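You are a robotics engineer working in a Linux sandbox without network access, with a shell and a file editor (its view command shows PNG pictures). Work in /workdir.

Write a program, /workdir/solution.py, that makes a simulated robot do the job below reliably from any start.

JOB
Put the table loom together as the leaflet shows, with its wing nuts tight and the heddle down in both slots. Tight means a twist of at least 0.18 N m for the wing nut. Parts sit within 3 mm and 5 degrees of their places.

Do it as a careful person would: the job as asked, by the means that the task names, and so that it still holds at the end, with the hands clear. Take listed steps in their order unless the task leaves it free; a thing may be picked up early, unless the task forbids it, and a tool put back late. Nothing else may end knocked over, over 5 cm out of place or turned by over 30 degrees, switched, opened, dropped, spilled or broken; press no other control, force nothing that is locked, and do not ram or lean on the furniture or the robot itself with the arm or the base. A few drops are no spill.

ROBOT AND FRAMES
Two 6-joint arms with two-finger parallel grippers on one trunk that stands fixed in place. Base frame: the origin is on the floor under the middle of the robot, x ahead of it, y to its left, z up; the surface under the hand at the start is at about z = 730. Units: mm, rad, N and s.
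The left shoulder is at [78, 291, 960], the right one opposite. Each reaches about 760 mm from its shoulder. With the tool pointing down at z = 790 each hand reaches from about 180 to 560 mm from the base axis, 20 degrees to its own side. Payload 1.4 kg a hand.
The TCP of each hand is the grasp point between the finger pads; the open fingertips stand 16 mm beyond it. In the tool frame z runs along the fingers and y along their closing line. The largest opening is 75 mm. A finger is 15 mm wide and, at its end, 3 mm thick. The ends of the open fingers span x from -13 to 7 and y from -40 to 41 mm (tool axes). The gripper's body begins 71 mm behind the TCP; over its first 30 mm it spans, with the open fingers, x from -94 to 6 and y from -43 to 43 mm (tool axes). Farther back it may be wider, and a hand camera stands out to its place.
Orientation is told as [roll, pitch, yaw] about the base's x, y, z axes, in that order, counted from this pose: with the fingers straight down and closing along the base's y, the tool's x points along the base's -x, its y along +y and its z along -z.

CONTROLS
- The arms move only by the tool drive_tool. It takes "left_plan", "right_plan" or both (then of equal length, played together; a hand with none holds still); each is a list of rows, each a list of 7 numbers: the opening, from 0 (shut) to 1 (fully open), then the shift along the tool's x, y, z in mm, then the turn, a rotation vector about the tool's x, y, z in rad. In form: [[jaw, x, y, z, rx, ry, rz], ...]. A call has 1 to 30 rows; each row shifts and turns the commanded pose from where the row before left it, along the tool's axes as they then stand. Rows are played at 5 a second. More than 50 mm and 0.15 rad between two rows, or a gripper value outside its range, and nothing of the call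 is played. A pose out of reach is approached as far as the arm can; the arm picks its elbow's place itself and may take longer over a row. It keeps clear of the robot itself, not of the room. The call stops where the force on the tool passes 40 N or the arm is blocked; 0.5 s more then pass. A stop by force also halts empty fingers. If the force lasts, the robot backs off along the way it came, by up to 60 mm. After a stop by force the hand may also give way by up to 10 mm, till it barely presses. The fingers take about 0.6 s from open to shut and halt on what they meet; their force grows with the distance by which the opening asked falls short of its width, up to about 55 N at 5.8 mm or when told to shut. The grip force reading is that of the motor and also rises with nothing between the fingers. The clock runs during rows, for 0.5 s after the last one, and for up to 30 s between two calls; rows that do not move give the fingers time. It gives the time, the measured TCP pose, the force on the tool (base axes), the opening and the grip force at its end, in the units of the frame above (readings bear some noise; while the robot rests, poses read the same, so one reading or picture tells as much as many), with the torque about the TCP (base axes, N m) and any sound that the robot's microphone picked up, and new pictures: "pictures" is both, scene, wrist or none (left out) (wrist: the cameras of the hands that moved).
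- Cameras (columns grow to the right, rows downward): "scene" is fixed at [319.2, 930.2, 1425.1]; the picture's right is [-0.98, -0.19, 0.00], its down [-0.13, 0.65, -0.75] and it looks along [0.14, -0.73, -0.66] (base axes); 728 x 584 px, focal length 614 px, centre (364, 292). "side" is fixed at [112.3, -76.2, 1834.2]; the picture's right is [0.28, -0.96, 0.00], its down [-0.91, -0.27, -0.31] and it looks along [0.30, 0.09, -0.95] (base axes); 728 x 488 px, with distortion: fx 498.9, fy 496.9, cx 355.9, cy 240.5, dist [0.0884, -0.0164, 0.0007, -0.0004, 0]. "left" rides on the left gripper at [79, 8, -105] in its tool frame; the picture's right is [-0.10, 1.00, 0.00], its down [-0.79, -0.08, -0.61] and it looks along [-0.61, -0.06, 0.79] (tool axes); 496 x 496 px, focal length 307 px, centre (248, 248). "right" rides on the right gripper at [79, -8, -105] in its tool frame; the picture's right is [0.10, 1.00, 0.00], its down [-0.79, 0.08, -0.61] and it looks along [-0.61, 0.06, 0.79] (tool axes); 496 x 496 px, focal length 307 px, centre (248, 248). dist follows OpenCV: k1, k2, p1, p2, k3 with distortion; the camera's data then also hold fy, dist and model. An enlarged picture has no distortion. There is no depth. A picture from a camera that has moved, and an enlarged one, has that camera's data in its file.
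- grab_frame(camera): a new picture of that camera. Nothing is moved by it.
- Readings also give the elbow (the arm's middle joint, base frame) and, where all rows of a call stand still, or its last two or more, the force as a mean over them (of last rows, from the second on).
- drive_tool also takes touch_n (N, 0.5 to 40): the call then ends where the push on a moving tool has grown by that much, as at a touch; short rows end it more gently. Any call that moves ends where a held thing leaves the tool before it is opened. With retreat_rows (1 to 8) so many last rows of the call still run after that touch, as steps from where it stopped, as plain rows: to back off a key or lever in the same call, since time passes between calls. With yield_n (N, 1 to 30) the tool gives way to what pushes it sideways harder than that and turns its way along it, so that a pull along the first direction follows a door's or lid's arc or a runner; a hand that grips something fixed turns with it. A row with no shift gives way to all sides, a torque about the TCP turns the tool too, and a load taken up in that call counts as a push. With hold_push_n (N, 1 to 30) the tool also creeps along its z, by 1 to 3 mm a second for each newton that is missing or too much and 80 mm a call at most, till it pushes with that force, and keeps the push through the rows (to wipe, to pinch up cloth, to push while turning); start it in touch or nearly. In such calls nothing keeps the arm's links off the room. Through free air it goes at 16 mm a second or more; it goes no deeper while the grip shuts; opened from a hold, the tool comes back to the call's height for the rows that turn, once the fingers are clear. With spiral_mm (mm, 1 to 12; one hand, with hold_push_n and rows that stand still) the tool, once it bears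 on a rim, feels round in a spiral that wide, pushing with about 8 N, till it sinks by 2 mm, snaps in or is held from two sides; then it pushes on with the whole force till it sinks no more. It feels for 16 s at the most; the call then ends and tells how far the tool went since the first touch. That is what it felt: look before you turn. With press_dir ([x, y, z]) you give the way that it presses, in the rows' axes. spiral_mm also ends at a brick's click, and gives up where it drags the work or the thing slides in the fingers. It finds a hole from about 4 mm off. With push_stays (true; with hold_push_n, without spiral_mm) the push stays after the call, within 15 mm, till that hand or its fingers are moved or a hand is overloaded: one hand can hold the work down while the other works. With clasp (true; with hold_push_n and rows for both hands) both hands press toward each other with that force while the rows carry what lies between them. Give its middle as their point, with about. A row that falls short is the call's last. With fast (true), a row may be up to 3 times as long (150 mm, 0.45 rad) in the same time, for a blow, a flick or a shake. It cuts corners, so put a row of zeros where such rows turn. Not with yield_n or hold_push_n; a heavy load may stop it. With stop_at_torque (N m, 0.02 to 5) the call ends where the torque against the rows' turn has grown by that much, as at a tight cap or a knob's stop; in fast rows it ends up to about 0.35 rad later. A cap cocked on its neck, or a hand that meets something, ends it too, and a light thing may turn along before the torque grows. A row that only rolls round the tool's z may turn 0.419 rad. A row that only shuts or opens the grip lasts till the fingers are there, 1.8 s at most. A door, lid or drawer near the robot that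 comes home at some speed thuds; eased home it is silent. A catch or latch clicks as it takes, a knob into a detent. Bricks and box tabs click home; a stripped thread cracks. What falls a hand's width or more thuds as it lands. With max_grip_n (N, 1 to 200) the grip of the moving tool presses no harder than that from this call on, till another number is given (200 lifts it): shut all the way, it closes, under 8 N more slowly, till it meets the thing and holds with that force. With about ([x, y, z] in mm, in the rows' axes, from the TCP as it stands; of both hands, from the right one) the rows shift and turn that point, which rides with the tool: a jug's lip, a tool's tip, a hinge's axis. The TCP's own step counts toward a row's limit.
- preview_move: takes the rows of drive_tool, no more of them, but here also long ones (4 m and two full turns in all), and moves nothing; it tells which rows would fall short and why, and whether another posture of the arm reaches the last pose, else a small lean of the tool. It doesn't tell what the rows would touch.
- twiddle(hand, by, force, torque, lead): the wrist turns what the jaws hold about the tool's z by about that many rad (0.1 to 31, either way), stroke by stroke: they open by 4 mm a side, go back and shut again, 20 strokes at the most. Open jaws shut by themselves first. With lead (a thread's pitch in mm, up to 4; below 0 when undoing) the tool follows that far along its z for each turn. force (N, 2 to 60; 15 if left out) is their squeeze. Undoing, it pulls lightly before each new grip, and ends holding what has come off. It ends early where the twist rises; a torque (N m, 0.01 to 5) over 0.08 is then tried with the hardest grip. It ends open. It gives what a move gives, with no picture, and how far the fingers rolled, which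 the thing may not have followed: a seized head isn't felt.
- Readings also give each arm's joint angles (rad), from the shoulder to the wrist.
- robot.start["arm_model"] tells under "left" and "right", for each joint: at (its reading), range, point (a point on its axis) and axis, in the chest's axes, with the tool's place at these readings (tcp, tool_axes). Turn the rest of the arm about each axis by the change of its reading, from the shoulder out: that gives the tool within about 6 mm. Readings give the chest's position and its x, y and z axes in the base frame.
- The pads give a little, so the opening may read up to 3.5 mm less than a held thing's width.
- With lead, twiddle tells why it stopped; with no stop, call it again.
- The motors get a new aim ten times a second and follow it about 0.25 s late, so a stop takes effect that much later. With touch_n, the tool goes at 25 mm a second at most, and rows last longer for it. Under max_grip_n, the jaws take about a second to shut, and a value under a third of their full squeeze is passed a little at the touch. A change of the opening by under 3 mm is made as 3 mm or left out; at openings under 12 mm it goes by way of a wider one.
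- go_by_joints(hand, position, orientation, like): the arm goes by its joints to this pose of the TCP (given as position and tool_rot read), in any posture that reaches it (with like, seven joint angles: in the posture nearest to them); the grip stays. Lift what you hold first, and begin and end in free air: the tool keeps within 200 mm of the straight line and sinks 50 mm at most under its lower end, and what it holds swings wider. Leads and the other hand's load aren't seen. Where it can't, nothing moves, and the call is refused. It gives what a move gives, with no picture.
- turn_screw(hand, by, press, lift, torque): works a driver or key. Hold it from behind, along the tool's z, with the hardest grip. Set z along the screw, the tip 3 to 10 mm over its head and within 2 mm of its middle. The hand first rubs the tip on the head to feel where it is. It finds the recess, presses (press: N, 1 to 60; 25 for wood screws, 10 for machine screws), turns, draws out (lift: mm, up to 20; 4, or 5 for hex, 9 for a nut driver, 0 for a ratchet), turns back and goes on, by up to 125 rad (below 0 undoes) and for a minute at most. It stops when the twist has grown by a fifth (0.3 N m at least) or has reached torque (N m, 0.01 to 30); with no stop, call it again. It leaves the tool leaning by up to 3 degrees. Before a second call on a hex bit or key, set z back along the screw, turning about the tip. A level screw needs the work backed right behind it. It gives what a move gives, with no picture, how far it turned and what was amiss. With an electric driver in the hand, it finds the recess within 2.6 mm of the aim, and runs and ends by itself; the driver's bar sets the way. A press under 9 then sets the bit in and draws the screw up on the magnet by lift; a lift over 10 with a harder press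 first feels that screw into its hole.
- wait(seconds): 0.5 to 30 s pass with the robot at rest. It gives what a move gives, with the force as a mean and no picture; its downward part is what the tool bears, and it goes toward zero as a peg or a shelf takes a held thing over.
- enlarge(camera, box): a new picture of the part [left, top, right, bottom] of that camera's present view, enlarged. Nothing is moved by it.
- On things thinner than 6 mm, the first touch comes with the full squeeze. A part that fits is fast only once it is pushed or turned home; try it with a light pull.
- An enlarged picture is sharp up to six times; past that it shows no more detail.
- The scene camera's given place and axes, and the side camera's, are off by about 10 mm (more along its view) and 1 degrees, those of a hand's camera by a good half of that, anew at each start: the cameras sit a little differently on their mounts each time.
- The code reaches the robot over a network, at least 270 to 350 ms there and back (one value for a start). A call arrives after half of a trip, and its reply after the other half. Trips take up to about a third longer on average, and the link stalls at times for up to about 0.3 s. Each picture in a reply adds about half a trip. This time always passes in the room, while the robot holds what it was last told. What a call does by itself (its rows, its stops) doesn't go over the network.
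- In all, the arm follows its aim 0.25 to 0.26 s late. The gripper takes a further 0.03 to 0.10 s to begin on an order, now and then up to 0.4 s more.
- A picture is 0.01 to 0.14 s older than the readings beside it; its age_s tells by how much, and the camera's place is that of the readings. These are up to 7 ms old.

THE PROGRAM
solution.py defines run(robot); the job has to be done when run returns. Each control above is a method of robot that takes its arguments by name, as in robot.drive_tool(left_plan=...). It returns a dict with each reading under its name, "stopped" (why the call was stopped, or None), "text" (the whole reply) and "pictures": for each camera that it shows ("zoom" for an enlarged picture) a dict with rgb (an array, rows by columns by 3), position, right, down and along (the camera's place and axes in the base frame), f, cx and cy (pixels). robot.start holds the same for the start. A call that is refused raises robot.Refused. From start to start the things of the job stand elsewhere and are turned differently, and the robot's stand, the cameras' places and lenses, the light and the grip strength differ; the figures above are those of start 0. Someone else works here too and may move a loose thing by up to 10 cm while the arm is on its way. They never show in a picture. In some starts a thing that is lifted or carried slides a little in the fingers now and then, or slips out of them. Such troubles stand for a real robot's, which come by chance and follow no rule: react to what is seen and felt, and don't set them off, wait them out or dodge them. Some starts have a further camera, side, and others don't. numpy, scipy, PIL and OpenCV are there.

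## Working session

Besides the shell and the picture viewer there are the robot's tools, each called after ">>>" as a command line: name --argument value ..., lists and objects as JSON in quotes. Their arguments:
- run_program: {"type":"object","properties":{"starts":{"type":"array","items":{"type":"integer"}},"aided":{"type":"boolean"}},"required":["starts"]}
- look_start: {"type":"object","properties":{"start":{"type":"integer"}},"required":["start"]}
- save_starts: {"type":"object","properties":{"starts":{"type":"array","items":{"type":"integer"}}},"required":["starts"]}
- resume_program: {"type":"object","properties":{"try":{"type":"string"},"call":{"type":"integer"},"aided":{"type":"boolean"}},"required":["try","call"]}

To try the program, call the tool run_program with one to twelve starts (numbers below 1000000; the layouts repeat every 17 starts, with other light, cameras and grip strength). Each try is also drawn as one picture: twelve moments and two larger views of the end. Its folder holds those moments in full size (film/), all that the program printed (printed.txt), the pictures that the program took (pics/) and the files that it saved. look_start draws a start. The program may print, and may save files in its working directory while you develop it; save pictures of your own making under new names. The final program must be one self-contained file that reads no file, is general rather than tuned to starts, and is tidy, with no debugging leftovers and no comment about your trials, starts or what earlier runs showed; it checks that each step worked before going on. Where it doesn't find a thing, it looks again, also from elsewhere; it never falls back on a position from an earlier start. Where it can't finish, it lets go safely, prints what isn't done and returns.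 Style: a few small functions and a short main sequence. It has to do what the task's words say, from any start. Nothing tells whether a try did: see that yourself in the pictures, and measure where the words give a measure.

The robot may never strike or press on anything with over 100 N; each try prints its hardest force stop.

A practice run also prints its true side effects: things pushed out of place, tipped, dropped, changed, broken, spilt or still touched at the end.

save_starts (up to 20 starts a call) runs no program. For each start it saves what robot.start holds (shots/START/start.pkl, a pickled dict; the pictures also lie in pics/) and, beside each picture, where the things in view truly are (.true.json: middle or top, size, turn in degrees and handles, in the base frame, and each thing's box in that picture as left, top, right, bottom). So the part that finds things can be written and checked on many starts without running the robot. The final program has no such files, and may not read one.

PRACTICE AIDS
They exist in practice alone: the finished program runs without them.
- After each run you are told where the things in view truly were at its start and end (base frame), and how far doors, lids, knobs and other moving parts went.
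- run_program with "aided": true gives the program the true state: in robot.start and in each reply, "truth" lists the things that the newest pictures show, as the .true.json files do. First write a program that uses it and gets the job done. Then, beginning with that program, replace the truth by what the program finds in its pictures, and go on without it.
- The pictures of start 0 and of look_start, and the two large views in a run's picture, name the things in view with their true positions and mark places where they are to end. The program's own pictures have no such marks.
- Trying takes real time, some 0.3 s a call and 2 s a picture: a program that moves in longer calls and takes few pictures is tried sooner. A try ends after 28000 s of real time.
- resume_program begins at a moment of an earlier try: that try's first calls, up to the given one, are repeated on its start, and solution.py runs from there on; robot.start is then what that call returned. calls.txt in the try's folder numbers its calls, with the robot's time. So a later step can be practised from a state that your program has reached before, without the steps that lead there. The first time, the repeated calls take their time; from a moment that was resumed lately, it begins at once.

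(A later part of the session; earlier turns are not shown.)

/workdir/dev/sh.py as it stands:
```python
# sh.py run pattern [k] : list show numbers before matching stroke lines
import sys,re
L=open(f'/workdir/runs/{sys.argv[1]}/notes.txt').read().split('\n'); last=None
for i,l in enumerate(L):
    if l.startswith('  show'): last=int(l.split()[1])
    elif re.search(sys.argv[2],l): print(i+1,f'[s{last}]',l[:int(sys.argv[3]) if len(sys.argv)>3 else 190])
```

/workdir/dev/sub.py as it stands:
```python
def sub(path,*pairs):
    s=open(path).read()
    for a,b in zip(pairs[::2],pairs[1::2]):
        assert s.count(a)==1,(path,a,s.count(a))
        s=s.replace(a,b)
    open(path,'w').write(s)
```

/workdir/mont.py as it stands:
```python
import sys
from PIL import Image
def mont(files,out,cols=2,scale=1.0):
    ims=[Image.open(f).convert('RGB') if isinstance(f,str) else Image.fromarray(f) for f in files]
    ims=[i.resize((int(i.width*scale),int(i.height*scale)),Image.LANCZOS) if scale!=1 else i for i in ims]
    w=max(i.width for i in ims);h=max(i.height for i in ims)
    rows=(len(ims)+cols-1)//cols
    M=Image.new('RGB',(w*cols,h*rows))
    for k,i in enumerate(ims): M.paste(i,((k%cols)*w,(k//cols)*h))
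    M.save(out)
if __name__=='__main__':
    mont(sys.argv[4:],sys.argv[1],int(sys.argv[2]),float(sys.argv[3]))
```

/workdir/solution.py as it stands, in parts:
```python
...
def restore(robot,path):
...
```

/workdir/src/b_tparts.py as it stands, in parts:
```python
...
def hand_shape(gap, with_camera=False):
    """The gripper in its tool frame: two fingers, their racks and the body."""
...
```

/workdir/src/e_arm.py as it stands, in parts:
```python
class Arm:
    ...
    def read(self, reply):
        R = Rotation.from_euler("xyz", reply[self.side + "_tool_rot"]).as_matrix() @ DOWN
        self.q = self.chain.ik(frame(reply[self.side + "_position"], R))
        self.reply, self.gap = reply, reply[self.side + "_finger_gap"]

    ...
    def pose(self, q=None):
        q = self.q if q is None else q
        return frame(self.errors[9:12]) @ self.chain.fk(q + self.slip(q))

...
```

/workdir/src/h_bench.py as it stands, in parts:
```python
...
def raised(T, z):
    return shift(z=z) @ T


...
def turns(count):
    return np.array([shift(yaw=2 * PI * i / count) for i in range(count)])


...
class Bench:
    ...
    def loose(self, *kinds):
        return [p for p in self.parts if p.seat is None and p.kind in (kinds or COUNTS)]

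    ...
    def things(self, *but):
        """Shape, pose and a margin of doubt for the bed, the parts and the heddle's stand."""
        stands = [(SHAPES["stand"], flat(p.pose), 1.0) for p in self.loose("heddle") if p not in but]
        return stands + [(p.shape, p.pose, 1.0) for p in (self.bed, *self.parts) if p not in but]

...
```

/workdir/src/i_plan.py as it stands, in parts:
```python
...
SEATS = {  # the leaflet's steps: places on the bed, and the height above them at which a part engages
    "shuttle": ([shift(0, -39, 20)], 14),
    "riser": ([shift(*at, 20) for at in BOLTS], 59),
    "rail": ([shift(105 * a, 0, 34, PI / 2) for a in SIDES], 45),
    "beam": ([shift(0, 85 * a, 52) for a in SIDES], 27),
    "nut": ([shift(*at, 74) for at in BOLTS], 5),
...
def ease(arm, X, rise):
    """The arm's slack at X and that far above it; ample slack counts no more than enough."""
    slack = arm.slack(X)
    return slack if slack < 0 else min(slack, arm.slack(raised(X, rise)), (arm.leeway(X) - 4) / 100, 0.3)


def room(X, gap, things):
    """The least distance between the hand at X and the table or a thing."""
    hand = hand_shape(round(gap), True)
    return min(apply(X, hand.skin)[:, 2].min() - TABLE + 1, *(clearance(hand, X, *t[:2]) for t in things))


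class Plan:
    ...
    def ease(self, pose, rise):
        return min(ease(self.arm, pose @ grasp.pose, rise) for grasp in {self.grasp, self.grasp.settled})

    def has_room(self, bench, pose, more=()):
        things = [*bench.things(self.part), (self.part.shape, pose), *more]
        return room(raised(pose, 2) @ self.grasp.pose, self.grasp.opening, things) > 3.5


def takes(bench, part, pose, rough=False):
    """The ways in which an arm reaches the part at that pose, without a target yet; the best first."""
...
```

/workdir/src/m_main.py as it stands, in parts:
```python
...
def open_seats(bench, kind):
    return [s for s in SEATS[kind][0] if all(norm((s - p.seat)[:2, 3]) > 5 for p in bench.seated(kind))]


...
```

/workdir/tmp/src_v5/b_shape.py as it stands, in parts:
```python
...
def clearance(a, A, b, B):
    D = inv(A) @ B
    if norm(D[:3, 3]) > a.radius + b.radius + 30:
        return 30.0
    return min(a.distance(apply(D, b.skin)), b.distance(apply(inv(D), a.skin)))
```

>>> run_program --starts '[1701,1702,1703,1704,1705,1706,1707,1708]' --aided true

```text
start 1701: the program ran to its end; ended at 1439 s after 435 calls; force stops 0; side effects: none; picture: runs/039_start1701/film.png
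truly, at the start (base frame, mm): loom bed middle [339.0, 69.0, 770.0], turned -16.0 degrees; frame riser middle [411.0, -158.0, 737.0], turned -62.0 degrees; frame riser middle [359.0, -117.0, 737.0], turned -27.0 degrees; frame riser middle [298.0, -141.0, 737.0], turned -138.0 degrees; frame riser middle [306.0, -360.0, 737.0], turned -72.0 degrees; side rail middle [332.0, 377.0, 746.0], turned 84.0 degrees; side rail middle [366.0, 479.0, 746.0], turned 66.0 degrees; warp beam middle [347.0, 267.0, 741.0], turned 1.0 degrees; warp beam middle [385.0, 316.0, 741.0], turned 3.0 degrees; heddle block middle [313.0, -254.0, 751.0], turned -61.0 degrees; heddle block middle [572.0, -3.0, 751.0], turned -26.0 degrees; rigid heddle middle [557.0, 154.0, 772.0], turned -79.0 degrees; wound shuttle middle [560.0, -278.0, 739.0], turned -91.0 degrees; wing nut middle [516.0, -131.0, 739.0], turned -16.0 degrees; wing nut middle [502.0, -311.0, 739.0], turned -76.0 degrees; wing nut middle [378.0, -410.0, 739.0], turned 122.0 degrees
truly, at the end (base frame, mm): loom bed middle [339.0, 69.0, 770.0], turned -16.0 degrees; frame riser middle [443.0, -228.0, 737.0], turned -60.0 degrees; frame riser middle [390.0, -161.0, 737.0], turned -95.0 degrees; frame riser middle [298.0, -141.0, 737.0], turned -138.0 degrees; frame riser middle [306.0, -360.0, 737.0], turned -72.0 degrees; side rail middle [332.0, 377.0, 746.0], turned 84.0 degrees; side rail middle [366.0, 479.0, 746.0], turned 66.0 degrees; warp beam middle [347.0, 267.0, 741.0], turned 1.0 degrees; warp beam middle [385.0, 316.0, 741.0], turned 3.0 degrees; heddle block middle [313.0, -254.0, 751.0], turned -61.0 degrees; heddle block middle [572.0, -3.0, 751.0], turned -26.0 degrees; rigid heddle middle [557.0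, 154.0, 772.0], turned -79.0 degrees; wound shuttle middle [328.0, 31.0, 759.0], turned -16.0 degrees; wing nut middle [516.0, -131.0, 739.0], turned -16.0 degrees; wing nut middle [502.0, -311.0, 739.0], turned -76.0 degrees; wing nut middle [378.0, -410.0, 739.0], turned 122.0 degrees
Looking again: the riser is not where it should be.
Looking again: the riser gets no nearer to its place.
Looking again: the riser gets no nearer to its place.
Looking again: the arm was stopped on its way.
Looking again: the arm was stopped on its way.
Looking again: the arm was stopped on its way.
Looking again: the arm was stopped on its way.
Looking again: the arm was stopped on its way.
Looking again: the arm was stopped on its way.
Looking again: the arm was stopped on its way.
Looking again: the arm was stopped on its way.
Looking again: the arm was stopped on its way.
Not done: 4 x riser, 2 x rail, 2 x beam, 4 x nut, 2 x block, 1 x heddle

start 1702: the program ran to its end; ended at 6126 s after 1830 calls; force stops 0; side effects: none; picture: runs/039_start1702/film.png
truly, at the start (base frame, mm): loom bed middle [322.0, 173.0, 770.0], turned -5.0 degrees; frame riser middle [383.0, -45.0, 737.0], turned -23.0 degrees; frame riser middle [482.0, -211.0, 737.0], turned 137.0 degrees; frame riser middle [402.0, -237.0, 737.0], turned 150.0 degrees; frame riser middle [438.0, 2.0, 737.0], turned -73.0 degrees; side rail middle [307.0, 497.0, 746.0], turned -87.0 degrees; side rail middle [413.0, 588.0, 746.0], turned -63.0 degrees; warp beam middle [359.0, 378.0, 741.0], turned -178.0 degrees; warp beam middle [348.0, 445.0, 741.0], turned 0.0 degrees; heddle block middle [390.0, -130.0, 751.0], turned -165.0 degrees; heddle block middle [308.0, -22.0, 751.0],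 turned 102.0 degrees; rigid heddle middle [533.0, 147.0, 772.0], turned -101.0 degrees; wound shuttle middle [551.0, -76.0, 739.0], turned -75.0 degrees; wing nut middle [220.0, -15.0, 739.0], turned -149.0 degrees; wing nut middle [204.0, -159.0, 739.0], turned 37.0 degrees; wing nut middle [266.0, -277.0, 739.0], turned -89.0 degrees
truly, at the end (base frame, mm): loom bed middle [350.0, 179.0, 770.0], turned -7.0 degrees; frame riser middle [383.0, -45.0, 737.0], turned -23.0 degrees; frame riser middle [403.0, 323.0, 737.0], turned 36.0 degrees; frame riser middle [402.0, -237.0, 737.0], turned 150.0 degrees; frame riser middle [282.0, 600.0, 737.0], turned 79.0 degrees; side rail middle [307.0, 497.0, 746.0], turned -87.0 degrees; side rail middle [413.0, 588.0, 746.0], turned -63.0 degrees; warp beam middle [359.0, 378.0, 741.0], turned -178.0 degrees; warp beam middle [348.0, 445.0, 741.0], turned 0.0 degrees; heddle block middle [390.0, -130.0, 751.0], turned -165.0 degrees; heddle block middle [315.0, -21.0, 751.0], turned 101.0 degrees; rigid heddle middle [533.0, 147.0, 772.0], turned -101.0 degrees; wound shuttle middle [345.0, 141.0, 759.0], turned -7.0 degrees; wing nut middle [220.0, -15.0, 739.0], turned -149.0 degrees; wing nut middle [204.0, -159.0, 739.0], turned 37.0 degrees; wing nut middle [266.0, -277.0, 739.0], turned -89.0 degrees
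Looking again: the shuttle is not where it should be.
Looking again: the shuttle is not where it should be.
Looking again: the riser gets no nearer to its place.
Looking again: the riser gets no nearer to its place.
Looking again: the riser gets no nearer to its place.
Looking again: the riser gets no nearer to its place.
Looking again: the riser gets no nearer to its place.
Looking again: the riser gets no nearer to its place.
Looking again: the riser gets no nearer to its place.
Looking again: the riser gets no nearer to its place.
Looking again: the riser gets no nearer to its place.
Looking again: the riser gets no nearer to its place.
Not done: 4 x riser, 2 x rail, 2 x beam, 4 x nut, 2 x block, 1 x heddle

start 1703: the program ran to its end; ended at 7032 s after 2027 calls; force stops 0; side effects: none; picture: runs/039_start1703/film.png
truly, at the start (base frame, mm): loom bed middle [388.0, 97.0, 770.0], turned -99.0 degrees; frame riser middle [449.0, -236.0, 737.0], turned -68.0 degrees; frame riser middle [517.0, -110.0, 737.0], turned 152.0 degrees; frame riser middle [303.0, -335.0, 737.0], turned -118.0 degrees; frame riser middle [283.0, -224.0, 737.0], turned 70.0 degrees; side rail middle [419.0, 514.0, 746.0], turned 78.0 degrees; side rail middle [378.0, 411.0, 746.0], turned -109.0 degrees; warp beam middle [443.0, 281.0, 741.0], turned 179.0 degrees; warp beam middle [562.0, 325.0, 741.0], turned 1.0 degrees; heddle block middle [648.0, 156.0, 751.0], turned 169.0 degrees; heddle block middle [266.0, -105.0, 751.0], turned 8.0 degrees; rigid heddle middle [584.0, 78.0, 772.0], turned -84.0 degrees; wound shuttle middle [612.0, -165.0, 739.0], turned 1.0 degrees; wing nut middle [316.0, -103.0, 739.0], turned 60.0 degrees; wing nut middle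 [552.0, -318.0, 739.0], turned 12.0 degrees; wing nut middle [354.0, -251.0, 739.0], turned 176.0 degrees
truly, at the end (base frame, mm): loom bed middle [388.0, 97.0, 770.0], turned -99.0 degrees; frame riser middle [414.0, -380.0, 737.0], turned -47.0 degrees; frame riser middle [517.0, -110.0, 737.0], turned 152.0 degrees; frame riser middle [303.0, -335.0, 737.0], turned -118.0 degrees; frame riser middle [356.0, 476.0, 737.0], turned 150.0 degrees; side rail middle [419.0, 514.0, 746.0], turned 78.0 degrees; side rail middle [378.0, 411.0, 746.0], turned -109.0 degrees; warp beam middle [443.0, 281.0, 741.0], turned 179.0 degrees; warp beam middle [562.0, 325.0, 741.0], turned 1.0 degrees; heddle block middle [648.0, 156.0, 751.0], turned 169.0 degrees; heddle block middle [266.0, -105.0, 751.0], turned 8.0 degrees; rigid heddle middle [584.0, 78.0, 772.0], turned -84.0 degrees; wound shuttle middle [350.0, 104.0, 759.0], turned 81.0 degrees; wing nut middle [316.0, -103.0, 739.0], turned 60.0 degrees; wing nut middle [552.0, -318.0, 739.0], turned 12.0 degrees; wing nut middle [354.0, -251.0, 739.0], turned 176.0 degrees
Looking again: the riser gets no nearer to its place.
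Looking again: the riser gets no nearer to its place.
Looking again: the riser gets no nearer to its place.
Looking again: the riser gets no nearer to its place.
Looking again: the riser gets no nearer to its place.
Looking again: the riser gets no nearer to its place.
Looking again: the riser gets no nearer to its place.
Looking again: the riser gets no nearer to its place.
Looking again: the riser gets no nearer to its place.
Looking again: the riser gets no nearer to its place.
Looking again: the riser gets no nearer to its place.
Looking again: the riser gets no nearer to its place.
Not done: 4 x riser, 2 x rail, 2 x beam, 4 x nut, 2 x block, 1 x heddle

start 1704: the program ran to its end; ended at 6625 s after 1902 calls; force stops 0; side effects: none; picture: runs/039_start1704/film.png
truly, at the start (base frame, mm): loom bed middle [432.0, 161.0, 770.0], turned -89.0 degrees; frame riser middle [547.0, -78.0, 737.0], turned -20.0 degrees; frame riser middle [483.0, -50.0, 737.0], turned -50.0 degrees; frame riser middle [263.0, 290.0, 737.0], turned 2.0 degrees; frame riser middle [279.0, -237.0, 737.0], turned -55.0 degrees; side rail middle [460.0, 499.0, 746.0], turned -92.0 degrees; side rail middle [564.0, 562.0, 746.0], turned -79.0 degrees; warp beam middle [533.0, 382.0, 741.0], turned -5.0 degrees; warp beam middle [403.0, 445.0, 741.0], turned 1.0 degrees; heddle block middle [285.0, 121.0, 751.0], turned 0.0 degrees; heddle block middle [630.0, -129.0, 751.0], turned 34.0 degrees; rigid heddle middle [609.0, 185.0, 772.0], turned -92.0 degrees; wound shuttle middle [547.0, -214.0, 739.0], turned 79.0 degrees; wing nut middle [482.0, -185.0, 739.0], turned 43.0 degrees; wing nut middle [412.0, -139.0, 739.0], turned 1.0 degrees; wing nut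 middle [388.0, -96.0, 739.0], turned -151.0 degrees
truly, at the end (base frame, mm): loom bed middle [432.0, 161.0, 770.0], turned -89.0 degrees; frame riser middle [414.0, 341.0, 737.0], turned -133.0 degrees; frame riser middle [281.0, 598.0, 737.0], turned -93.0 degrees; frame riser middle [316.0, 557.0, 737.0], turned -18.0 degrees; frame riser middle [277.0, 25.0, 737.0], turned -122.0 degrees; side rail middle [460.0, 499.0, 746.0], turned -92.0 degrees; side rail middle [564.0, 562.0, 746.0], turned -79.0 degrees; warp beam middle [533.0, 382.0, 741.0], turned -5.0 degrees; warp beam middle [403.0, 445.0, 741.0], turned 1.0 degrees; heddle block middle [285.0, 121.0, 751.0], turned 0.0 degrees; heddle block middle [630.0, -129.0, 751.0], turned 34.0 degrees; rigid heddle middle [609.0, 185.0, 772.0], turned -92.0 degrees; wound shuttle middle [393.0, 162.0, 759.0], turned 91.0 degrees; wing nut middle [482.0, -185.0, 739.0], turned 43.0 degrees; wing nut middle [412.0, -139.0, 739.0], turned 1.0 degrees; wing nut middle [388.0, -96.0, 739.0], turned -151.0 degrees
Looking again: the riser gets no nearer to its place.
Looking again: the riser is not where it should be.
Looking again: the riser gets no nearer to its place.
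Looking again: the riser gets no nearer to its place.
Looking again: the riser gets no nearer to its place.
Looking again: the riser gets no nearer to its place.
Looking again: the riser gets no nearer to its place.
Looking again: the riser gets no nearer to its place.
Looking again: the riser gets no nearer to its place.
Looking again: the riser gets no nearer to its place.
Looking again: the riser gets no nearer to its place.
Looking again: the riser gets no nearer to its place.
Not done: 4 x riser, 2 x rail, 2 x beam, 4 x nut, 2 x block, 1 x heddle

start 1705: the program ran to its end; ended at 6123 s after 1851 calls; force stops 0; side effects: none; picture: runs/039_start1705/film.png
truly, at the start (base frame, mm): loom bed middle [467.0, 0.0, 770.0], turned -89.0 degrees; frame riser middle [353.0, -341.0, 737.0], turned 180.0 degrees; frame riser middle [306.0, -256.0, 737.0], turned 13.0 degrees; frame riser middle [319.0, 56.0, 737.0], turned -107.0 degrees; frame riser middle [368.0, -198.0, 737.0], turned -86.0 degrees; side rail middle [462.0, 366.0, 746.0], turned -98.0 degrees; side rail middle [401.0, 440.0, 746.0], turned 96.0 degrees; warp beam middle [562.0, 194.0, 741.0], turned 6.0 degrees; warp beam middle [519.0, 291.0, 741.0], turned -2.0 degrees; heddle block middle [446.0, -193.0, 751.0], turned -86.0 degrees; heddle block middle [523.0, -296.0, 751.0], turned -129.0 degrees; rigid heddle middle [637.0, 22.0, 772.0], turned -82.0 degrees; wound shuttle middle [619.0, -227.0, 739.0], turned -92.0 degrees; wing nut middle [685.0, -340.0, 739.0], turned 57.0 degrees; wing nut middle [691.0, -231.0, 739.0], turned -3.0 degrees; wing nut middle [413.0, -282.0, 739.0], turned 147.0 degrees
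truly, at the end (base frame, mm): loom bed middle [467.0, 0.0, 770.0], turned -89.0 degrees; frame riser middle [353.0, -341.0, 737.0], turned 180.0 degrees; frame riser middle [306.0, -256.0, 737.0], turned 13.0 degrees; frame riser middle [394.0, 179.0, 737.0], turned -26.0 degrees; frame riser middle [338.0, -533.0, 737.0], turned -155.0 degrees; side rail middle [462.0, 366.0, 746.0], turned -98.0 degrees; side rail middle [401.0, 440.0, 746.0], turned 96.0 degrees; warp beam middle [562.0, 194.0, 741.0], turned 6.0 degrees; warp beam middle [519.0, 291.0, 741.0], turned -2.0 degrees; heddle block middle [446.0, -193.0, 751.0], turned -86.0 degrees; heddle block middle [523.0, -296.0, 751.0], turned -129.0 degrees; rigid heddle middle [637.0, 22.0, 772.0], turned -82.0 degrees; wound shuttle middle [428.0, 0.0, 759.0], turned -88.0 degrees; wing nut middle [685.0, -340.0, 739.0], turned 57.0 degrees; wing nut middle [691.0, -231.0, 739.0], turned -3.0 degrees; wing nut middle [413.0, -282.0, 739.0], turned 147.0 degrees
Looking again: the shuttle is not where it should be.
Looking again: the riser gets no nearer to its place.
Looking again: the riser gets no nearer to its place.
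Looking again: the riser gets no nearer to its place.
Looking again: the riser gets no nearer to its place.
Looking again: the riser gets no nearer to its place.
Looking again: the riser gets no nearer to its place.
Looking again: the riser gets no nearer to its place.
Looking again: the riser gets no nearer to its place.
Looking again: the riser gets no nearer to its place.
Looking again: the riser gets no nearer to its place.
Looking again: the riser gets no nearer to its place.
Not done: 4 x riser, 2 x rail, 2 x beam, 4 x nut, 2 x block, 1 x heddle

start 1706: the program ran to its end; ended at 6668 s after 1952 calls; force stops 0; side effects: none; picture: runs/039_start1706/film.png
truly, at the start (base frame, mm): loom bed middle [476.0, 27.0, 770.0], turned -89.0 degrees; frame riser middle [376.0, -371.0, 737.0], turned -86.0 degrees; frame riser middle [642.0, -385.0, 737.0], turned -25.0 degrees; frame riser middle [327.0, -237.0, 737.0], turned -37.0 degrees; frame riser middle [644.0, -197.0, 737.0], turned 145.0 degrees; side rail middle [458.0, 298.0, 746.0], turned 91.0 degrees; side rail middle [442.0, 403.0, 746.0], turned -115.0 degrees; warp beam middle [417.0, 210.0, 741.0], turned -3.0 degrees; warp beam middle [646.0, 341.0, 741.0], turned -85.0 degrees; heddle block middle [366.0, -303.0, 751.0], turned 93.0 degrees; heddle block middle [377.0, -184.0, 751.0], turned -168.0 degrees; rigid heddle middle [672.0, 26.0, 772.0], turned -110.0 degrees; wound shuttle middle [494.0, -203.0, 739.0], turned 171.0 degrees; wing nut middle [610.0, -282.0, 739.0], turned 32.0 degrees; wing nut middle [652.0, -124.0, 739.0], turned 58.0 degrees; wing nut middle [315.0, -126.0, 739.0], turned 132.0 degrees
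truly, at the end (base frame, mm): loom bed middle [470.0, 28.0, 770.0], turned -87.0 degrees; frame riser middle [424.0, -377.0, 737.0], turned 162.0 degrees; frame riser middle [642.0, -385.0, 737.0], turned -25.0 degrees; frame riser middle [327.0, -237.0, 737.0], turned -37.0 degrees; frame riser middle [644.0, -197.0, 737.0], turned 145.0 degrees; side rail middle [458.0, 298.0, 746.0], turned 91.0 degrees; side rail middle [442.0, 403.0, 746.0], turned -115.0 degrees; warp beam middle [417.0, 210.0, 741.0], turned -3.0 degrees; warp beam middle [646.0, 341.0, 741.0], turned -85.0 degrees; heddle block middle [366.0, -303.0, 751.0], turned 93.0 degrees; heddle block middle [377.0, -184.0, 751.0], turned -168.0 degrees; rigid heddle middle [672.0, 26.0, 772.0], turned -110.0 degrees; wound shuttle middle [431.0, 26.0, 759.0], turned -86.0 degrees; wing nut middle [610.0, -282.0, 739.0], turned 32.0 degrees; wing nut middle [652.0, -124.0, 739.0], turned 58.0 degrees; wing nut middle [315.0, -126.0, 739.0], turned 132.0 degrees
Looking again: the riser gets no nearer to its place.
Looking again: the riser gets no nearer to its place.
Looking again: the riser gets no nearer to its place.
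Looking again: the riser gets no nearer to its place.
Looking again: the riser gets no nearer to its place.
Looking again: the riser gets no nearer to its place.
Looking again: the riser gets no nearer to its place.
Looking again: the riser gets no nearer to its place.
Looking again: the riser gets no nearer to its place.
Looking again: the riser gets no nearer to its place.
Looking again: the riser gets no nearer to its place.
Looking again: the riser gets no nearer to its place.
Not done: 4 x riser, 2 x rail, 2 x beam, 4 x nut, 2 x block, 1 x heddle

start 1707: the program ran to its end; ended at 6676 s after 1926 calls; force stops 0; side effects: none; picture: runs/039_start1707/film.png
truly, at the start (base frame, mm): loom bed middle [386.0, 69.0, 770.0], turned -92.0 degrees; frame riser middle [233.0, -81.0, 737.0], turned 20.0 degrees; frame riser middle [345.0, -237.0, 737.0], turned -68.0 degrees; frame riser middle [456.0, -203.0, 737.0], turned -109.0 degrees; side rail middle [399.0, 327.0, 746.0], turned 81.0 degrees; side rail middle [379.0, 262.0, 746.0], turned -95.0 degrees; warp beam middle [385.0, 478.0, 741.0], turned -169.0 degrees; warp beam middle [562.0, 331.0, 741.0], turned -82.0 degrees; heddle block middle [379.0, -125.0, 751.0], turned -103.0 degrees; heddle block middle [519.0, -189.0, 751.0], turned -172.0 degrees; rigid heddle middle [543.0, 63.0, 772.0], turned -89.0 degrees; wound shuttle middle [490.0, -324.0, 739.0], turned -130.0 degrees; wing nut middle [612.0, -72.0, 739.0], turned 139.0 degrees; wing nut middle [281.0, -209.0, 739.0], turned -47.0 degrees; wing nut middle [596.0, -183.0, 739.0], turned 62.0 degrees; wing nut middle [458.0, -100.0, 739.0], turned 125.0 degrees
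truly, at the end (base frame, mm): loom bed middle [386.0, 69.0, 770.0], turned -92.0 degrees; frame riser middle [415.0, 377.0, 737.0], turned -49.0 degrees; frame riser middle [241.0, -342.0, 737.0], turned 165.0 degrees; frame riser middle [345.0, -237.0, 737.0], turned -68.0 degrees; frame riser middle [353.0, -516.0, 737.0], turned 141.0 degrees; side rail middle [399.0, 327.0, 746.0], turned 81.0 degrees; side rail middle [379.0, 262.0, 746.0], turned -95.0 degrees; warp beam middle [385.0, 478.0, 741.0], turned -169.0 degrees; warp beam middle [562.0, 331.0, 741.0], turned -82.0 degrees; heddle block middle [379.0, -125.0, 751.0], turned -103.0 degrees; heddle block middle [519.0, -189.0, 751.0], turned -172.0 degrees; rigid heddle middle [543.0, 63.0, 772.0], turned -89.0 degrees; wound shuttle middle [347.0, 71.0, 759.0], turned -91.0 degrees; wing nut middle [612.0, -72.0, 739.0], turned 139.0 degrees; wing nut middle [281.0, -209.0, 739.0], turned -47.0 degrees; wing nut middle [596.0, -183.0, 739.0], turned 62.0 degrees
Looking again: the riser gets no nearer to its place.
Looking again: the riser gets no nearer to its place.
Looking again: the riser gets no nearer to its place.
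Looking again: the riser gets no nearer to its place.
Looking again: the riser gets no nearer to its place.
Looking again: the riser gets no nearer to its place.
Looking again: the riser gets no nearer to its place.
Looking again: the riser gets no nearer to its place.
Looking again: the riser gets no nearer to its place.
Looking again: the riser gets no nearer to its place.
Looking again: the riser gets no nearer to its place.
Looking again: the riser gets no nearer to its place.
Not done: 4 x riser, 2 x rail, 2 x beam, 4 x nut, 2 x block, 1 x heddle

start 1708: the program ran to its end; ended at 6738 s after 1957 calls; force stops 0; side effects: none; picture: runs/039_start1708/film.png
truly, at the start (base frame, mm): loom bed middle [346.0, 69.0, 770.0], turned -83.0 degrees; frame riser middle [338.0, -194.0, 737.0], turned -126.0 degrees; frame riser middle [614.0, -227.0, 737.0], turned 21.0 degrees; frame riser middle [246.0, -337.0, 737.0], turned -163.0 degrees; frame riser middle [291.0, -373.0, 737.0], turned -18.0 degrees; side rail middle [477.0, 388.0, 746.0], turned -79.0 degrees; side rail middle [468.0, 488.0, 746.0], turned -69.0 degrees; warp beam middle [321.0, 260.0, 741.0], turned -3.0 degrees; warp beam middle [360.0, 320.0, 741.0], turned -2.0 degrees; heddle block middle [697.0, -129.0, 751.0], turned 39.0 degrees; heddle block middle [400.0, -393.0, 751.0], turned -26.0 degrees; rigid heddle middle [539.0, 127.0, 772.0], turned -76.0 degrees; wound shuttle middle [397.0, -113.0, 739.0], turned -6.0 degrees; wing nut middle [562.0, -168.0, 739.0], turned -170.0 degrees; wing nut middle [518.0, -92.0, 739.0], turned 152.0 degrees; wing nut middle [263.0, -145.0, 739.0], turned -102.0 degrees
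truly, at the end (base frame, mm): loom bed middle [346.0, 69.0, 770.0], turned -83.0 degrees; frame riser middle [338.0, -194.0, 737.0], turned -126.0 degrees; frame riser middle [429.0, -219.0, 737.0], turned -116.0 degrees; frame riser middle [246.0, -337.0, 737.0], turned -163.0 degrees; frame riser middle [291.0, -373.0, 737.0], turned -18.0 degrees; side rail middle [477.0, 388.0, 746.0], turned -79.0 degrees; side rail middle [468.0, 488.0, 746.0], turned -69.0 degrees; warp beam middle [321.0, 260.0, 741.0], turned -3.0 degrees; warp beam middle [360.0, 320.0, 741.0], turned -2.0 degrees; heddle block middle [697.0, -129.0, 751.0], turned 39.0 degrees; heddle block middle [400.0, -393.0, 751.0], turned -26.0 degrees; rigid heddle middle [539.0, 127.0, 772.0], turned -76.0 degrees; wound shuttle middle [307.0, 64.0, 759.0], turned 98.0 degrees; wing nut middle [562.0, -168.0, 739.0], turned -170.0 degrees; wing nut middle [518.0, -92.0, 739.0], turned 152.0 degrees; wing nut middle [263.0, -145.0, 739.0], turned -102.0 degrees
Looking again: the riser gets no nearer to its place.
Looking again: the riser gets no nearer to its place.
Looking again: the riser gets no nearer to its place.
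Looking again: the riser gets no nearer to its place.
Looking again: the riser gets no nearer to its place.
Looking again: the riser gets no nearer to its place.
Looking again: the riser gets no nearer to its place.
Looking again: the riser gets no nearer to its place.
Looking again: the riser gets no nearer to its place.
Looking again: the riser gets no nearer to its place.
Looking again: the riser gets no nearer to its place.
Looking again: the riser gets no nearer to its place.
Not done: 4 x riser, 2 x rail, 2 x beam, 4 x nut, 2 x block, 1 x heddle
```

```bash
cd /workdir; grep -v "show\|found\|spare" runs/039_start1708/notes.txt | head -60 | cut -c1-200
```

```text
bed [336.86  69.13] -82.78 20
bed [337.25  68.97] -82.84 20
bed [337.3   69.02] -82.84 20
PLAN shuttle right [ 388. -113.] [299.  64. 750.] 0.0 -1.47 call 53 t 7348.78
inspect shuttle [-2.08  0.69 -0.09] 0.08 0.65 0
inspect shuttle [ 0.82 -1.05 -0.13] -0.27 0.63 0
at grasp [ 0.71 -0.   -0.79] [ 0.1  -0.64 -0.63] F [0.3, 0.1, 2.2]
gripped 27.4 28.0
lifted 27.4
   held 0.69 [-1.22 -0.01  1.72  0.14 -0.96  0.49] 27.4
   bed 0.83 [-2.05 -2.33  1.27 -0.41  0.26  0.33]
   held 0.67 [-1.16  0.02  1.71  0.13 -0.95  0.42] 27.4
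   bed 0.58 [ 0.05  0.04  1.36 -0.38  0.25 -0.07]
stroke shuttle 0 [ -0.67  -0.01 -12.68   0.14  -0.03   0.33] [-12.71 -12.65] F [-0.2, 0.1, 2.4] err [ 0.5  0.3 -1.2  1. ]
home 0 [-0.1   0.04 -0.28  0.02 -0.13  0.29] F [3.0, 4.4, 4.1] False
   bed 0.69 [ 0.04 -0.04  2.16 -0.44  0.13  0.18]
misfit shuttle 0.73 [-0.45  0.13 -1.07  0.27 -0.54  0.4 ] ['shuttle[307, 64, 759] 98/0']
PLAN riser right [ 605. -228.] [ 420. -220.  730.] 0.68 3.46 call 75 t 7488.09
inspect riser [-5.24 -1.01 -0.04] -9.14 0.54 0.18
inspect riser [ 3.86  3.55 -4.84] -4.1 0.73 0.63
at grasp [ 5.25  2.54 -6.22] [-0.04 -0.27 -2.06] F [0.3, -0.7, 1.3]
inspect riser [-0.17  0.84 -0.04] -4.49 0.75 0.62
at grasp [ 0.22  1.4  -0.17] [ 0.07  0.49 -0.12] F [0.3, -0.7, 1.0]
gripped 22.8 24.0
lifted 22.8
   held 0.67 [-0.08  0.14  0.33  0.05  0.4  -0.02] 22.8
down [ 1.52 -1.29 -2.07 -0.08 -0.16  0.29] F [-1.1, 0.7, 4.1]
inspect riser [ 1.69 -2.32 -0.1 ] -14.94 0.64 0.31
TRUE ['riser[433, -220, 737] 63/0']
PLAN riser right [ 424. -222.] [ 420. -220.  730.] 0.0 2.79 call 97 t 7613.88
inspect riser [-0.2   1.99 -0.04] 3.31 0.75 0.5
inspect riser [ 0.21 -1.34 -0.1 ] -3.48 0.67 0.42
at grasp [0.48 0.49 0.17] [0.11 0.71 0.28] F [-1.2, -0.5, 0.6]
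gripped 22.8 24.0
lifted 22.8
   held 0.66 [-1.57  0.14  0.86 -0.16 -0.15 -0.01] 22.8
down [-0.04  1.63 -1.77  0.04  0.05  0.59] F [0.3, -1.0, 6.5]
inspect riser [-0.18 -0.18 -0.03] -1.81 0.74 0.55
TRUE ['riser[429, -219, 737] 41/0']
PLAN riser right [ 419. -219.] [ 420. -220.  730.] 0.0 2.79 call 116 t 7728.7
inspect riser [ 0.36 -1.69 -0.04] 16.59 0.74 0.53
inspect riser [-0.53 -0.   -0.09] -8.24 0.68 0.37
at grasp [-0.09  0.86 -1.37] [ 1.69  1.25 -1.26] F [0.6, 0.0, 2.1]
gripped 22.8 24.0
lifted 22.8
   held 0.64 [-2.82  0.17  0.27  0.   -0.34 -0.01] 22.8
down [-1.15 -0.5  -1.84  0.01  0.36  0.06] F [-0.6, 0.8, 5.0]
inspect riser [-0.3  -0.97 -0.02] -2.33 0.76 0.54
TRUE ['riser[428, -220, 737] 40/0']
PLAN riser right [ 419. -222.] [ 420. -220.  730.] 0.0 2.79 call 135 t 7841.94
inspect riser [-0.11  0.08 -0.03] -0.7 0.75 0.48
inspect riser [-0.81  1.73 -0.1 ] 11.04 0.63 0.38
at grasp [ 0.27  0.8  -0.36] [ 1.69 -0.44 -0.24] F [-0.1, 0.2, 1.6]
gripped 22.8 24.0
lifted 22.8
   held 0.65 [-1.75  0.11  0.94 -0.19 -0.45 -0.01] 22.8
down [-0.29  0.2  -1.67  0.09 -0.15 -0.23] F [-2.2, -0.7, 5.2]
inspect riser [-0.78 -1.32 -0.03] 0.2 0.75 0.53
TRUE ['riser[428, -221, 737] 40/0']
PLAN riser right [ 419. -221.] [ 420. -220.  730.] 0.0 2.79 call 154 t 7959.87
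```

```bash
cd /workdir; cat > tmp/t.py <<'E'
exec(open('/workdir/dev/bn.py').read())
b=restore(None,'runs/039_start1708/bench75.pkl')
part=b.loose('riser')[0]; seat=SEATS['riser'][0][0]
for part in b.loose('riser')[:2]:
  for seat in SEATS['riser'][0]:
    tk=takes(b,part,part.pose); t=tk[0]
    T=b.bed.pose@seat@turns(16)
    print(len(tk),t.has_room(b,t.source),np.round([t.ease(X,73) for X in T],2),[t.has_room(b,X) for X in T][:4], [round(clearance(hand_shape(44,True),raised(T[0],2)@t.grasp.pose,*th[:2]),1) for th in b.things(part)])
print(open_seats(b,'riser'))
print([(p.kind,p.pose[:3,3]) for p in b.parts])
E
python tmp/t.py
```

```text
62 True [-0.56 -0.15  0.21  0.14 -0.1  -0.1  -0.1  -0.1  -0.1  -0.15 -0.27 -0.25 -0.16 -0.32 -0.74 -0.99] [np.False_, np.False_, np.False_, np.False_] [30.0, np.float64(3.3), 30.0, np.float64(11.6), 30.0, 30.0, 30.0, 30.0, 30.0, 30.0, 30.0, 30.0, 30.0, 30.0, 30.0, 30.0, 30.0]
62 True [-0.31 -0.1  -0.1  -0.1  -0.1  -0.1  -0.1  -0.1  -0.1  -0.1  -0.1  -0.1  -0.18 -0.59 -1.02 -0.73] [np.False_, np.False_, np.False_, np.False_] [30.0, np.float64(3.3), 30.0, 30.0, 30.0, 30.0, 30.0, 30.0, 30.0, 30.0, 30.0, 30.0, 30.0, 30.0, 30.0, 30.0, 30.0]
62 True [-0.19  0.22  0.3   0.22  0.22  0.24  0.3   0.3   0.3   0.1  -0.02 -0.   -0.2  -0.64 -1.07 -0.62] [np.False_, np.False_, np.False_, np.False_] [30.0, np.float64(3.3), 30.0, np.float64(19.6), 30.0, 30.0, 30.0, 30.0, 30.0, 30.0, 30.0, 30.0, 30.0, 30.0, 30.0, 30.0, 30.0]
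62 True [ 0.03  0.3   0.26  0.18  0.1   0.05  0.06  0.13  0.22  0.3   0.3  -0.08 -0.5  -0.93 -0.81 -0.38] [np.False_, np.False_, np.False_, np.False_] [30.0, np.float64(3.3), 30.0, 30.0, 30.0, 30.0, 30.0, 30.0, 30.0, 30.0, 30.0, 30.0, 30.0, 30.0, 30.0, 30.0, 30.0]
18 True [-0.69 -0.33 -0.35 -0.38 -0.38 -0.38 -0.19  0.11  0.15  0.04  0.02  0.03 -0.16 -0.47 -0.81 -1.02] [np.False_, np.False_, np.False_, np.False_] [30.0, np.float64(2.8), 30.0, 30.0, np.float64(18.0), 30.0, 30.0, 30.0, 30.0, 30.0, 30.0, 30.0, 30.0, 30.0, 30.0, 30.0, 30.0]
18 True [-0.45 -0.1  -0.1  -0.1  -0.1  -0.1  -0.01 -0.1  -0.1  -0.1  -0.1  -0.1  -0.33 -0.68 -1.02 -0.81] [np.False_, np.False_, np.False_, np.False_] [30.0, np.float64(2.8), 30.0, 30.0, 30.0, 30.0, 30.0, 30.0, 30.0, 30.0, 30.0, 30.0, 30.0, 30.0, 30.0, 30.0, 30.0]
18 True [-0.42 -0.05 -0.11 -0.36 -0.4  -0.28  0.06  0.3   0.3   0.28  0.27 -0.05 -0.42 -0.76 -1.09 -0.77] [np.False_, np.False_, np.False_, np.False_] [30.0, np.float64(3.1), 30.0, 30.0, np.float64(11.4), 30.0, 30.0, 30.0, 30.0, 30.0, 30.0, 30.0, 30.0, 30.0, 30.0, 30.0, 30.0]
18 True [-0.17  0.22  0.3   0.3   0.3   0.3   0.3   0.3   0.3   0.3   0.07 -0.26 -0.62 -0.95 -0.88 -0.54] [np.False_, np.False_, np.False_, np.False_] [30.0, np.float64(3.1), 30.0, 30.0, 30.0, 30.0, 30.0, 30.0, 30.0, 30.0, 30.0, 30.0, 30.0, 30.0, 30.0, 30.0, 30.0]
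[array([[   1.,    0.,    0., -105.],
       [   0.,    1.,    0.,  -85.],
       [   0.,    0.,    1.,   20.],
       [   0.,    0.,    0.,    1.]]), array([[   1.,    0.,    0., -105.],
       [   0.,    1.,    0.,   85.],
       [   0.,    0.,    1.,   20.],
       [   0.,    0.,    0.,    1.]]), array([[  1.,   0.,   0., 105.],
       [  0.,   1.,   0., -85.],
       [  0.,   0.,   1.,  20.],
       [  0.,   0.,   0.,   1.]]), array([[  1.,   0.,   0., 105.],
       [  0.,   1.,   0.,  85.],
       [  0.,   0.,   1.,  20.],
       [  0.,   0.,   0.,   1.]])]
[('riser', array([ 282.88, -376.68,  729.99])), ('block', array([ 392.69, -394.75,  729.98])), ('shuttle', array([296.09,  65.51, 750.  ])), ('riser', array([ 605.22, -227.66,  729.96])), ('riser', array([ 330.53, -194.97,  729.98])), ('heddle', array([530.05, 128.56, 737.87])), ('rail', array([456.09, 490.23, 729.97])), ('riser', array([ 239.11, -339.61,  729.95])), ('block', array([ 688.94, -128.74,  729.95])), ('nut', array([ 555.03, -168.35,  729.97])), ('nut', array([ 407.15, -326.55,  729.93])), ('rail', array([466.21, 388.53, 729.89])), ('nut', array([510.18, -92.59, 729.94])), ('beam', array([311.5 , 260.85, 729.89])), ('beam', array([345.97, 323.92, 729.87])), ('nut', array([ 255.13, -145.29,  729.99]))]
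```

```bash
cd /workdir; python - <<'E'
exec(open('dev/sub.py').read())
sub('src/i_plan.py','room(raised(pose, 2) @ self.grasp.pose','room(raised(pose, 3) @ self.grasp.pose')
E
for s in 1701 1702 1705; do echo == $s; grep -v "show\|found\|spare" runs/039_start$s/notes.txt | head -42 | cut -c1-220; done
```

```text
== 1701
bed [347.84  68.7 ] -15.28 14
bed [348.26  68.9 ] -15.37 18
bed [348.27  68.91] -15.37 18
PLAN shuttle right [ 567. -281.] [338.  31. 750.] 0.0 -1.2 call 52 t 7343.35
inspect shuttle [ 4.92  2.96 -0.08] 0.26 0.44 0
inspect shuttle [ 1.04  1.64 -0.  ] 0.19 0.4 0
at grasp [0.83 0.04 0.44] [ 1.31 -1.63  1.24] F [-0.7, -0.2, 0.8]
gripped 27.3 28.0
lifted 27.3
   held 0.66 [-1.14  0.14  4.21 -0.09 -0.83  0.2 ] 27.3
   bed 0.83 [-3.    1.32 -0.24 -0.29  0.15  0.24]
   held 0.63 [-1.16  0.15  4.11 -0.   -0.66  0.12] 27.3
   bed 0.82 [ 0.14  0.47 -1.04  0.17  0.08  0.09]
stroke shuttle 0 [-1.14 -1.11 -0.84 -0.34  0.28  0.36] [-0.54 -1.14] F [0.3, -1.1, 4.9] err [-0.3  0.7 -0.3  1. ]
   held 0.63 [-1.1   0.13  4.06 -0.   -0.66  0.21] 27.3
   bed 0.78 [ 0.88 -0.01 -0.62 -0.23  0.11 -0.27]
stroke shuttle 1 [ -0.31  -0.74 -11.72  -0.06   0.25  -0.37] [-11.46 -11.99] F [0.2, -0.4, 0.8] err [-0.2 -0.2 -1.2  1. ]
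home 0 [ 0.26 -1.38 -0.34 -0.05  0.28 -0.51] F [0.6, 1.3, 3.2] False
   bed 0.67 [ 0.73 -1.33 -0.08 -0.15  0.28 -0.21]
misfit shuttle 0.73 [ 0.33 -0.04 -1.49  0.02 -0.33 -0.23] ['shuttle[328, 31, 759] -16/0']
PLAN riser right [ 420. -159.] [ 400. -160.  730.] 0.0 2.78 call 74 t 7495.49
inspect riser [-0.66 -2.7  -0.  ] 0.39 0.03 0.01
TROUBLE the riser is not where it should be call 77 bed[339, 69, 770] -16/0; riser[443, -228, 737] -60/0; riser[359, -117, 737] -27/0; riser[298, -141, 737] -138/0; riser[306, -360, 737] -72/0; rail[332, 377, 746] 84/0; 
   bed 0.73 [ 0.   -0.01  0.61  0.28  0.17  0.  ]
PLAN riser right [ 368. -118.] [ 400. -160.  730.] 0.0 2.78 call 113 t 7713.22
inspect riser [ 2.31  0.37 -0.03] 0.63 0.69 0.52
inspect riser [-1.1   1.26 -0.07] 4.09 0.64 0.43
at grasp [-0.58  1.06 -1.67] [-0.22 -0.18 -1.44] F [0.9, 0.0, 1.0]
gripped 21.9 24.0
lifted 21.9
   held 0.61 [-1.73  0.28  4.41 -0.   -1.04 -0.01] 21.9
down [ 0.84  1.3  -2.26  0.18  0.03 -0.26] F [1.2, -0.2, 4.7]
inspect riser [ 0.56  1.25 -0.05] 4.18 0.67 0.42
TRUE ['riser[392, -157, 737] -100/0']
PLAN riser right [ 400. -157.] [ 400. -160.  730.] 0.0 2.78 call 132 t 7850.06
inspect riser [ 1.7   0.05 -0.03] 1.09 0.7 0.47
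inspect riser [ 0.66 -0.15 -0.07] -8.75 0.63 0.34
at grasp [ 0.85 -0.65 -0.16] [0.3  0.16 0.07] F [-1.5, -0.8, 1.6]
gripped 22.1 24.0
lifted 22.1
   held 0.63 [-0.23  0.24  1.01 -0.06 -0.46 -0.  ] 22.1
down [ 0.8  -0.75 -2.67  0.04 -0.11 -0.22] F [0.0, 1.1, 5.5]
== 1702
bed [319.77 170.4 ] -4.87 15
bed [320.7  170.11] -4.83 19
bed [320.83 169.94] -4.81 18
bed goal [350.83 169.94] []
TOW (105, 85) [30.  0.  0.] left [1.5707963267948966, 0] 0.3 call 53
   bed 0.75 [ 0.16  1.59 -0.23  0.12  0.13  0.26]
towed [25.72 -0.25  0.98] F [-10.0, -0.7, 3.7]
towed [17.57  0.13  1.73] F [-8.1, -0.2, 0.7]
towed [5.49 0.63 0.15] F [-8.8, -0.8, 2.1]
towed [ 1.33  0.76 -0.54] F [-9.4, -0.6, 1.8]
   bed 0.8 [ 0.83 -0.35  0.63 -0.28 -0.05  0.02]
bed now [338.62 177.54] -11.29
TOW (105, -85) [23.39  2.8   0.  ] left [-1.5707963267948966, 0] 0.3 call 68
   bed 0.67 [ 1.03 -2.64  0.55 -0.3  -0.18  0.  ]
towed [17.    1.55  0.32] F [-6.0, 1.6, 0.5]
towed [12.   -0.96  0.22] F [-7.7, 1.7, 1.1]
towed [ 3.48 -2.01 -0.25] F [-9.0, 2.4, 1.1]
towed [ 1.07 -0.95  0.51] F [-8.6, 3.3, 0.9]
   bed 0.78 [ 0.58 -0.33  0.42 -0.14 -0.03  0.13]
bed now [349.21 178.26] -7.08
PLAN shuttle right [551. -81.] [ 300. -140.  730.] 0.9 -1.14 call 81 t 7357.89
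inspect shuttle [-2.9   3.72 -0.09] 0.9 0.4 0
inspect shuttle [ 1.25 -3.81 -0.09] -0.08 0.28 0
TROUBLE the shuttle is not where it should be call 89 bed[350, 179, 770] -7/0; riser[383, -45, 737] -23/0; riser[482, -211, 737] 137/0; riser[402, -237, 737] 150/0; riser[438, 2, 737] -73/0; rail[307, 497, 746] -87/0; ra
   bed 0.78 [-0.01  0.   -0.11 -0.2   0.12 -0.01]
PLAN shuttle right [549. -83.] [ 300. -140.  730.] 0.9 -1.07 call 125 t 7501.64
inspect shuttle [ 0.   -0.15 -0.02] -0.47 0.43 0
inspect shuttle [-0.87  3.48 -0.01] -0.21 0.37 0
at grasp [ 0.52  2.59 -1.43] [ 0.21 -0.53 -2.69] F [-1.0, 0.2, 1.7]
gripped 29.2 29.68
lifted 27.5
   held 0.62 [-2.76  0.04  4.72 -0.08 -0.29 -0.1 ] 27.5
down [ 0.12  0.46 -1.94 -0.09 -0.13  0.13] F [0.3, -1.9, 6.6]
inspect shuttle [-1.08 -1.1  -0.12] 0.04 0.58 0
TRUE ['shuttle[301, -137, 739] -113/0']
PLAN shuttle left [ 299. -141.] [342. 137. 750.] 0.0 -1.31 call 140 t 7527.21
inspect shuttle [-1.05 -5.22  0.07] -0.23 0.59 0
inspect shuttle [-6.4  1.6  0. ] -0.5 0.09 0
TROUBLE the shuttle is not where it should be call 148 bed[350, 179, 770] -7/0; riser[383, -45, 737] -23/0; riser[482, -211, 737] 137/0; riser[402, -237, 737] 150/0; riser[438, 2, 737] -73/0; rail[307, 497, 746] -87/0; r
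   bed 0.78 [-0.01 -0.   -0.05 -0.25  0.13 -0.01]
PLAN shuttle right [ 251. -204.] [342. 137. 750.] 0.3 -0.8 call 183 t 7637.38
inspect shuttle [ 1.63 -1.03 -0.07] -0.92 0.67 0
== 1705
bed [468.73   1.15] -88.77 15
bed [470.22   0.69] -88.83 20
bed [470.25   0.68] -88.83 20
PLAN shuttle right [ 622. -228.] [ 360. -520.  730.] 0.9 -1.24 call 52 t 7349.54
inspect shuttle [ 0.27  1.32 -0.11] 0.27 0.57 0
inspect shuttle [-0.69  0.46 -0.07] 0.09 0.28 0
TROUBLE the shuttle is not where it should be call 60 bed[467, 0, 770] -89/0; riser[353, -341, 737] 180/0; riser[306, -256, 737] 13/0; riser[319, 56, 737] -107/0; riser[368, -198, 737] -86/0; rail[462, 366, 746] -98/0; r
   bed 0.84 [ 0.   -0.    1.08 -0.26  0.09 -0.  ]
PLAN shuttle right [ 622. -229.] [ 360. -520.  730.] 0.9 -1.11 call 95 t 7474.26
inspect shuttle [ 3.52 -0.57  0.  ] -0.17 0.76 0
inspect shuttle [-2.25 -0.54 -0.14] 0.1 0.48 0
at grasp [-1.73  0.23 -2.06] [ 2.01  1.18 -3.62] F [2.8, 1.0, -0.3]
gripped 28.8 29.68
lifted 27.6
   held 0.55 [-1.19 -0.05  7.69 -1.37  1.64 -0.66] 27.6
down [-0.63  0.85  8.41  0.25 -0.09  0.2 ] F [-2.1, 0.7, 11.2]
inspect shuttle [-8.81 -5.89  0.03] -4.82 0.64 0
TRUE ['shuttle[351, -521, 739] 108/0']
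PLAN shuttle right [ 352. -525.] [430.   1. 750.] 0.0 -1.46 call 111 t 7500.96
inspect shuttle [-1.47 -1.57  0.08] -0.39 0.65 0
inspect shuttle [0.35 0.48 0.01] 0.15 0.61 0
at grasp [ 0.12  0.77 -1.34] [-0.45 -0.8  -1.37] F [-0.5, 0.1, 4.7]
gripped 27.6 28.0
lifted 27.6
   held 0.65 [ 0.14 -0.05  0.08  0.03 -1.68 -0.56] 27.6
   bed 0.8 [-0.23 -0.74  0.05 -0.2   0.04  0.01]
   held 0.64 [ 0.33 -0.05 -0.12  0.21 -1.58 -0.58] 27.6
   bed 0.77 [-0.6  -0.2  -0.47 -0.22  0.05 -0.09]
stroke shuttle 0 [  0.83  -0.6  -10.49  -0.36   0.1    0.05] [-10.38 -10.6 ] F [0.3, -1.1, 1.2] err [-0.2  0.5 -1.   1. ]
home 0 [ 0.33 -0.28  0.39  0.2   0.54  0.1 ] F [-5.4, -6.5, 3.5] False
   bed 0.75 [ 0.63 -0.06  1.38 -0.45 -0.24  0.18]
misfit shuttle 0.75 [ 0.48  0.04 -1.16  0.07 -0.49  0.02] ['shuttle[428, 0, 759] -88/0']
PLAN riser left [322.  58.] [400. 180. 730.] 0.0 2.7 call 130 t 7649.91
inspect riser [-0.55 -3.41  0.03] -3.39 0.66 0.46
inspect riser [0.97 0.97 0.02] 1.52 0.55 0.52
at grasp [ 1.29  0.55 -0.55] [ 1.84  0.57 -0.51] F [-0.2, 0.6, 1.4]
gripped 22.3 24.0
lifted 22.3
   held 0.66 [ 1.03 -0.12  0.49 -0.06  0.1  -0.  ] 22.3
down [-0.38 -0.15 -1.45  0.05  0.17 -0.14] F [-1.3, 0.7, 5.7]
inspect riser [ 0.99  1.26 -0.02] -1.22 0.71 0.57
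TRUE ['riser[396, 178, 737] 51/0']
```

```bash
cd /workdir; python dev/sh.py 039_start1702 "TROUBLE the sh" 60; python dev/sh.py 039_start1705 "TROUBLE the sh|down" 60 | head -3; python dev/sh.py 039_start1704 "TROUBLE the riser is" 60; python mont.py tmp/a.png 3 1 runs/039_start1702/show_00{3,4,9}.jpg runs/039_start1705/show_00{1,2,4}.jpg; cat runs/039*/notes.txt | awk '/^inspect/{print $2,$(NF-1)}' | sort -k2 -n | head -30 | tr '\n' ';'
```

```text
47 [s4] TROUBLE the shuttle is not where it should be call 89 bed[35
87 [s9] TROUBLE the shuttle is not where it should be call 148 bed[3
27 [s2] TROUBLE the shuttle is not where it should be call 60 bed[46
58 [s4] down [-0.63  0.85  8.41  0.25 -0.09  0.2 ] F [-2.1, 0.7, 11.
90 [s12] down [-0.38 -0.15 -1.45  0.05  0.17 -0.14] F [-1.3, 0.7, 5.7
203 [s39] TROUBLE the riser is not where it should be call 319 bed[432
riser 0.03;riser 0.06;shuttle 0.09;shuttle 0.28;shuttle 0.28;shuttle 0.34;shuttle 0.36;shuttle 0.37;shuttle 0.39;shuttle 0.4;shuttle 0.4;shuttle 0.41;shuttle 0.43;shuttle 0.43;riser 0.44;riser 0.44;shuttle 0.44;riser 0.46;riser 0.46;shuttle 0.46;riser 0.47;riser 0.47;riser 0.47;riser 0.47;riser 0.47;riser 0.48;riser 0.48;riser 0.48;riser 0.48;riser 0.48;
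```

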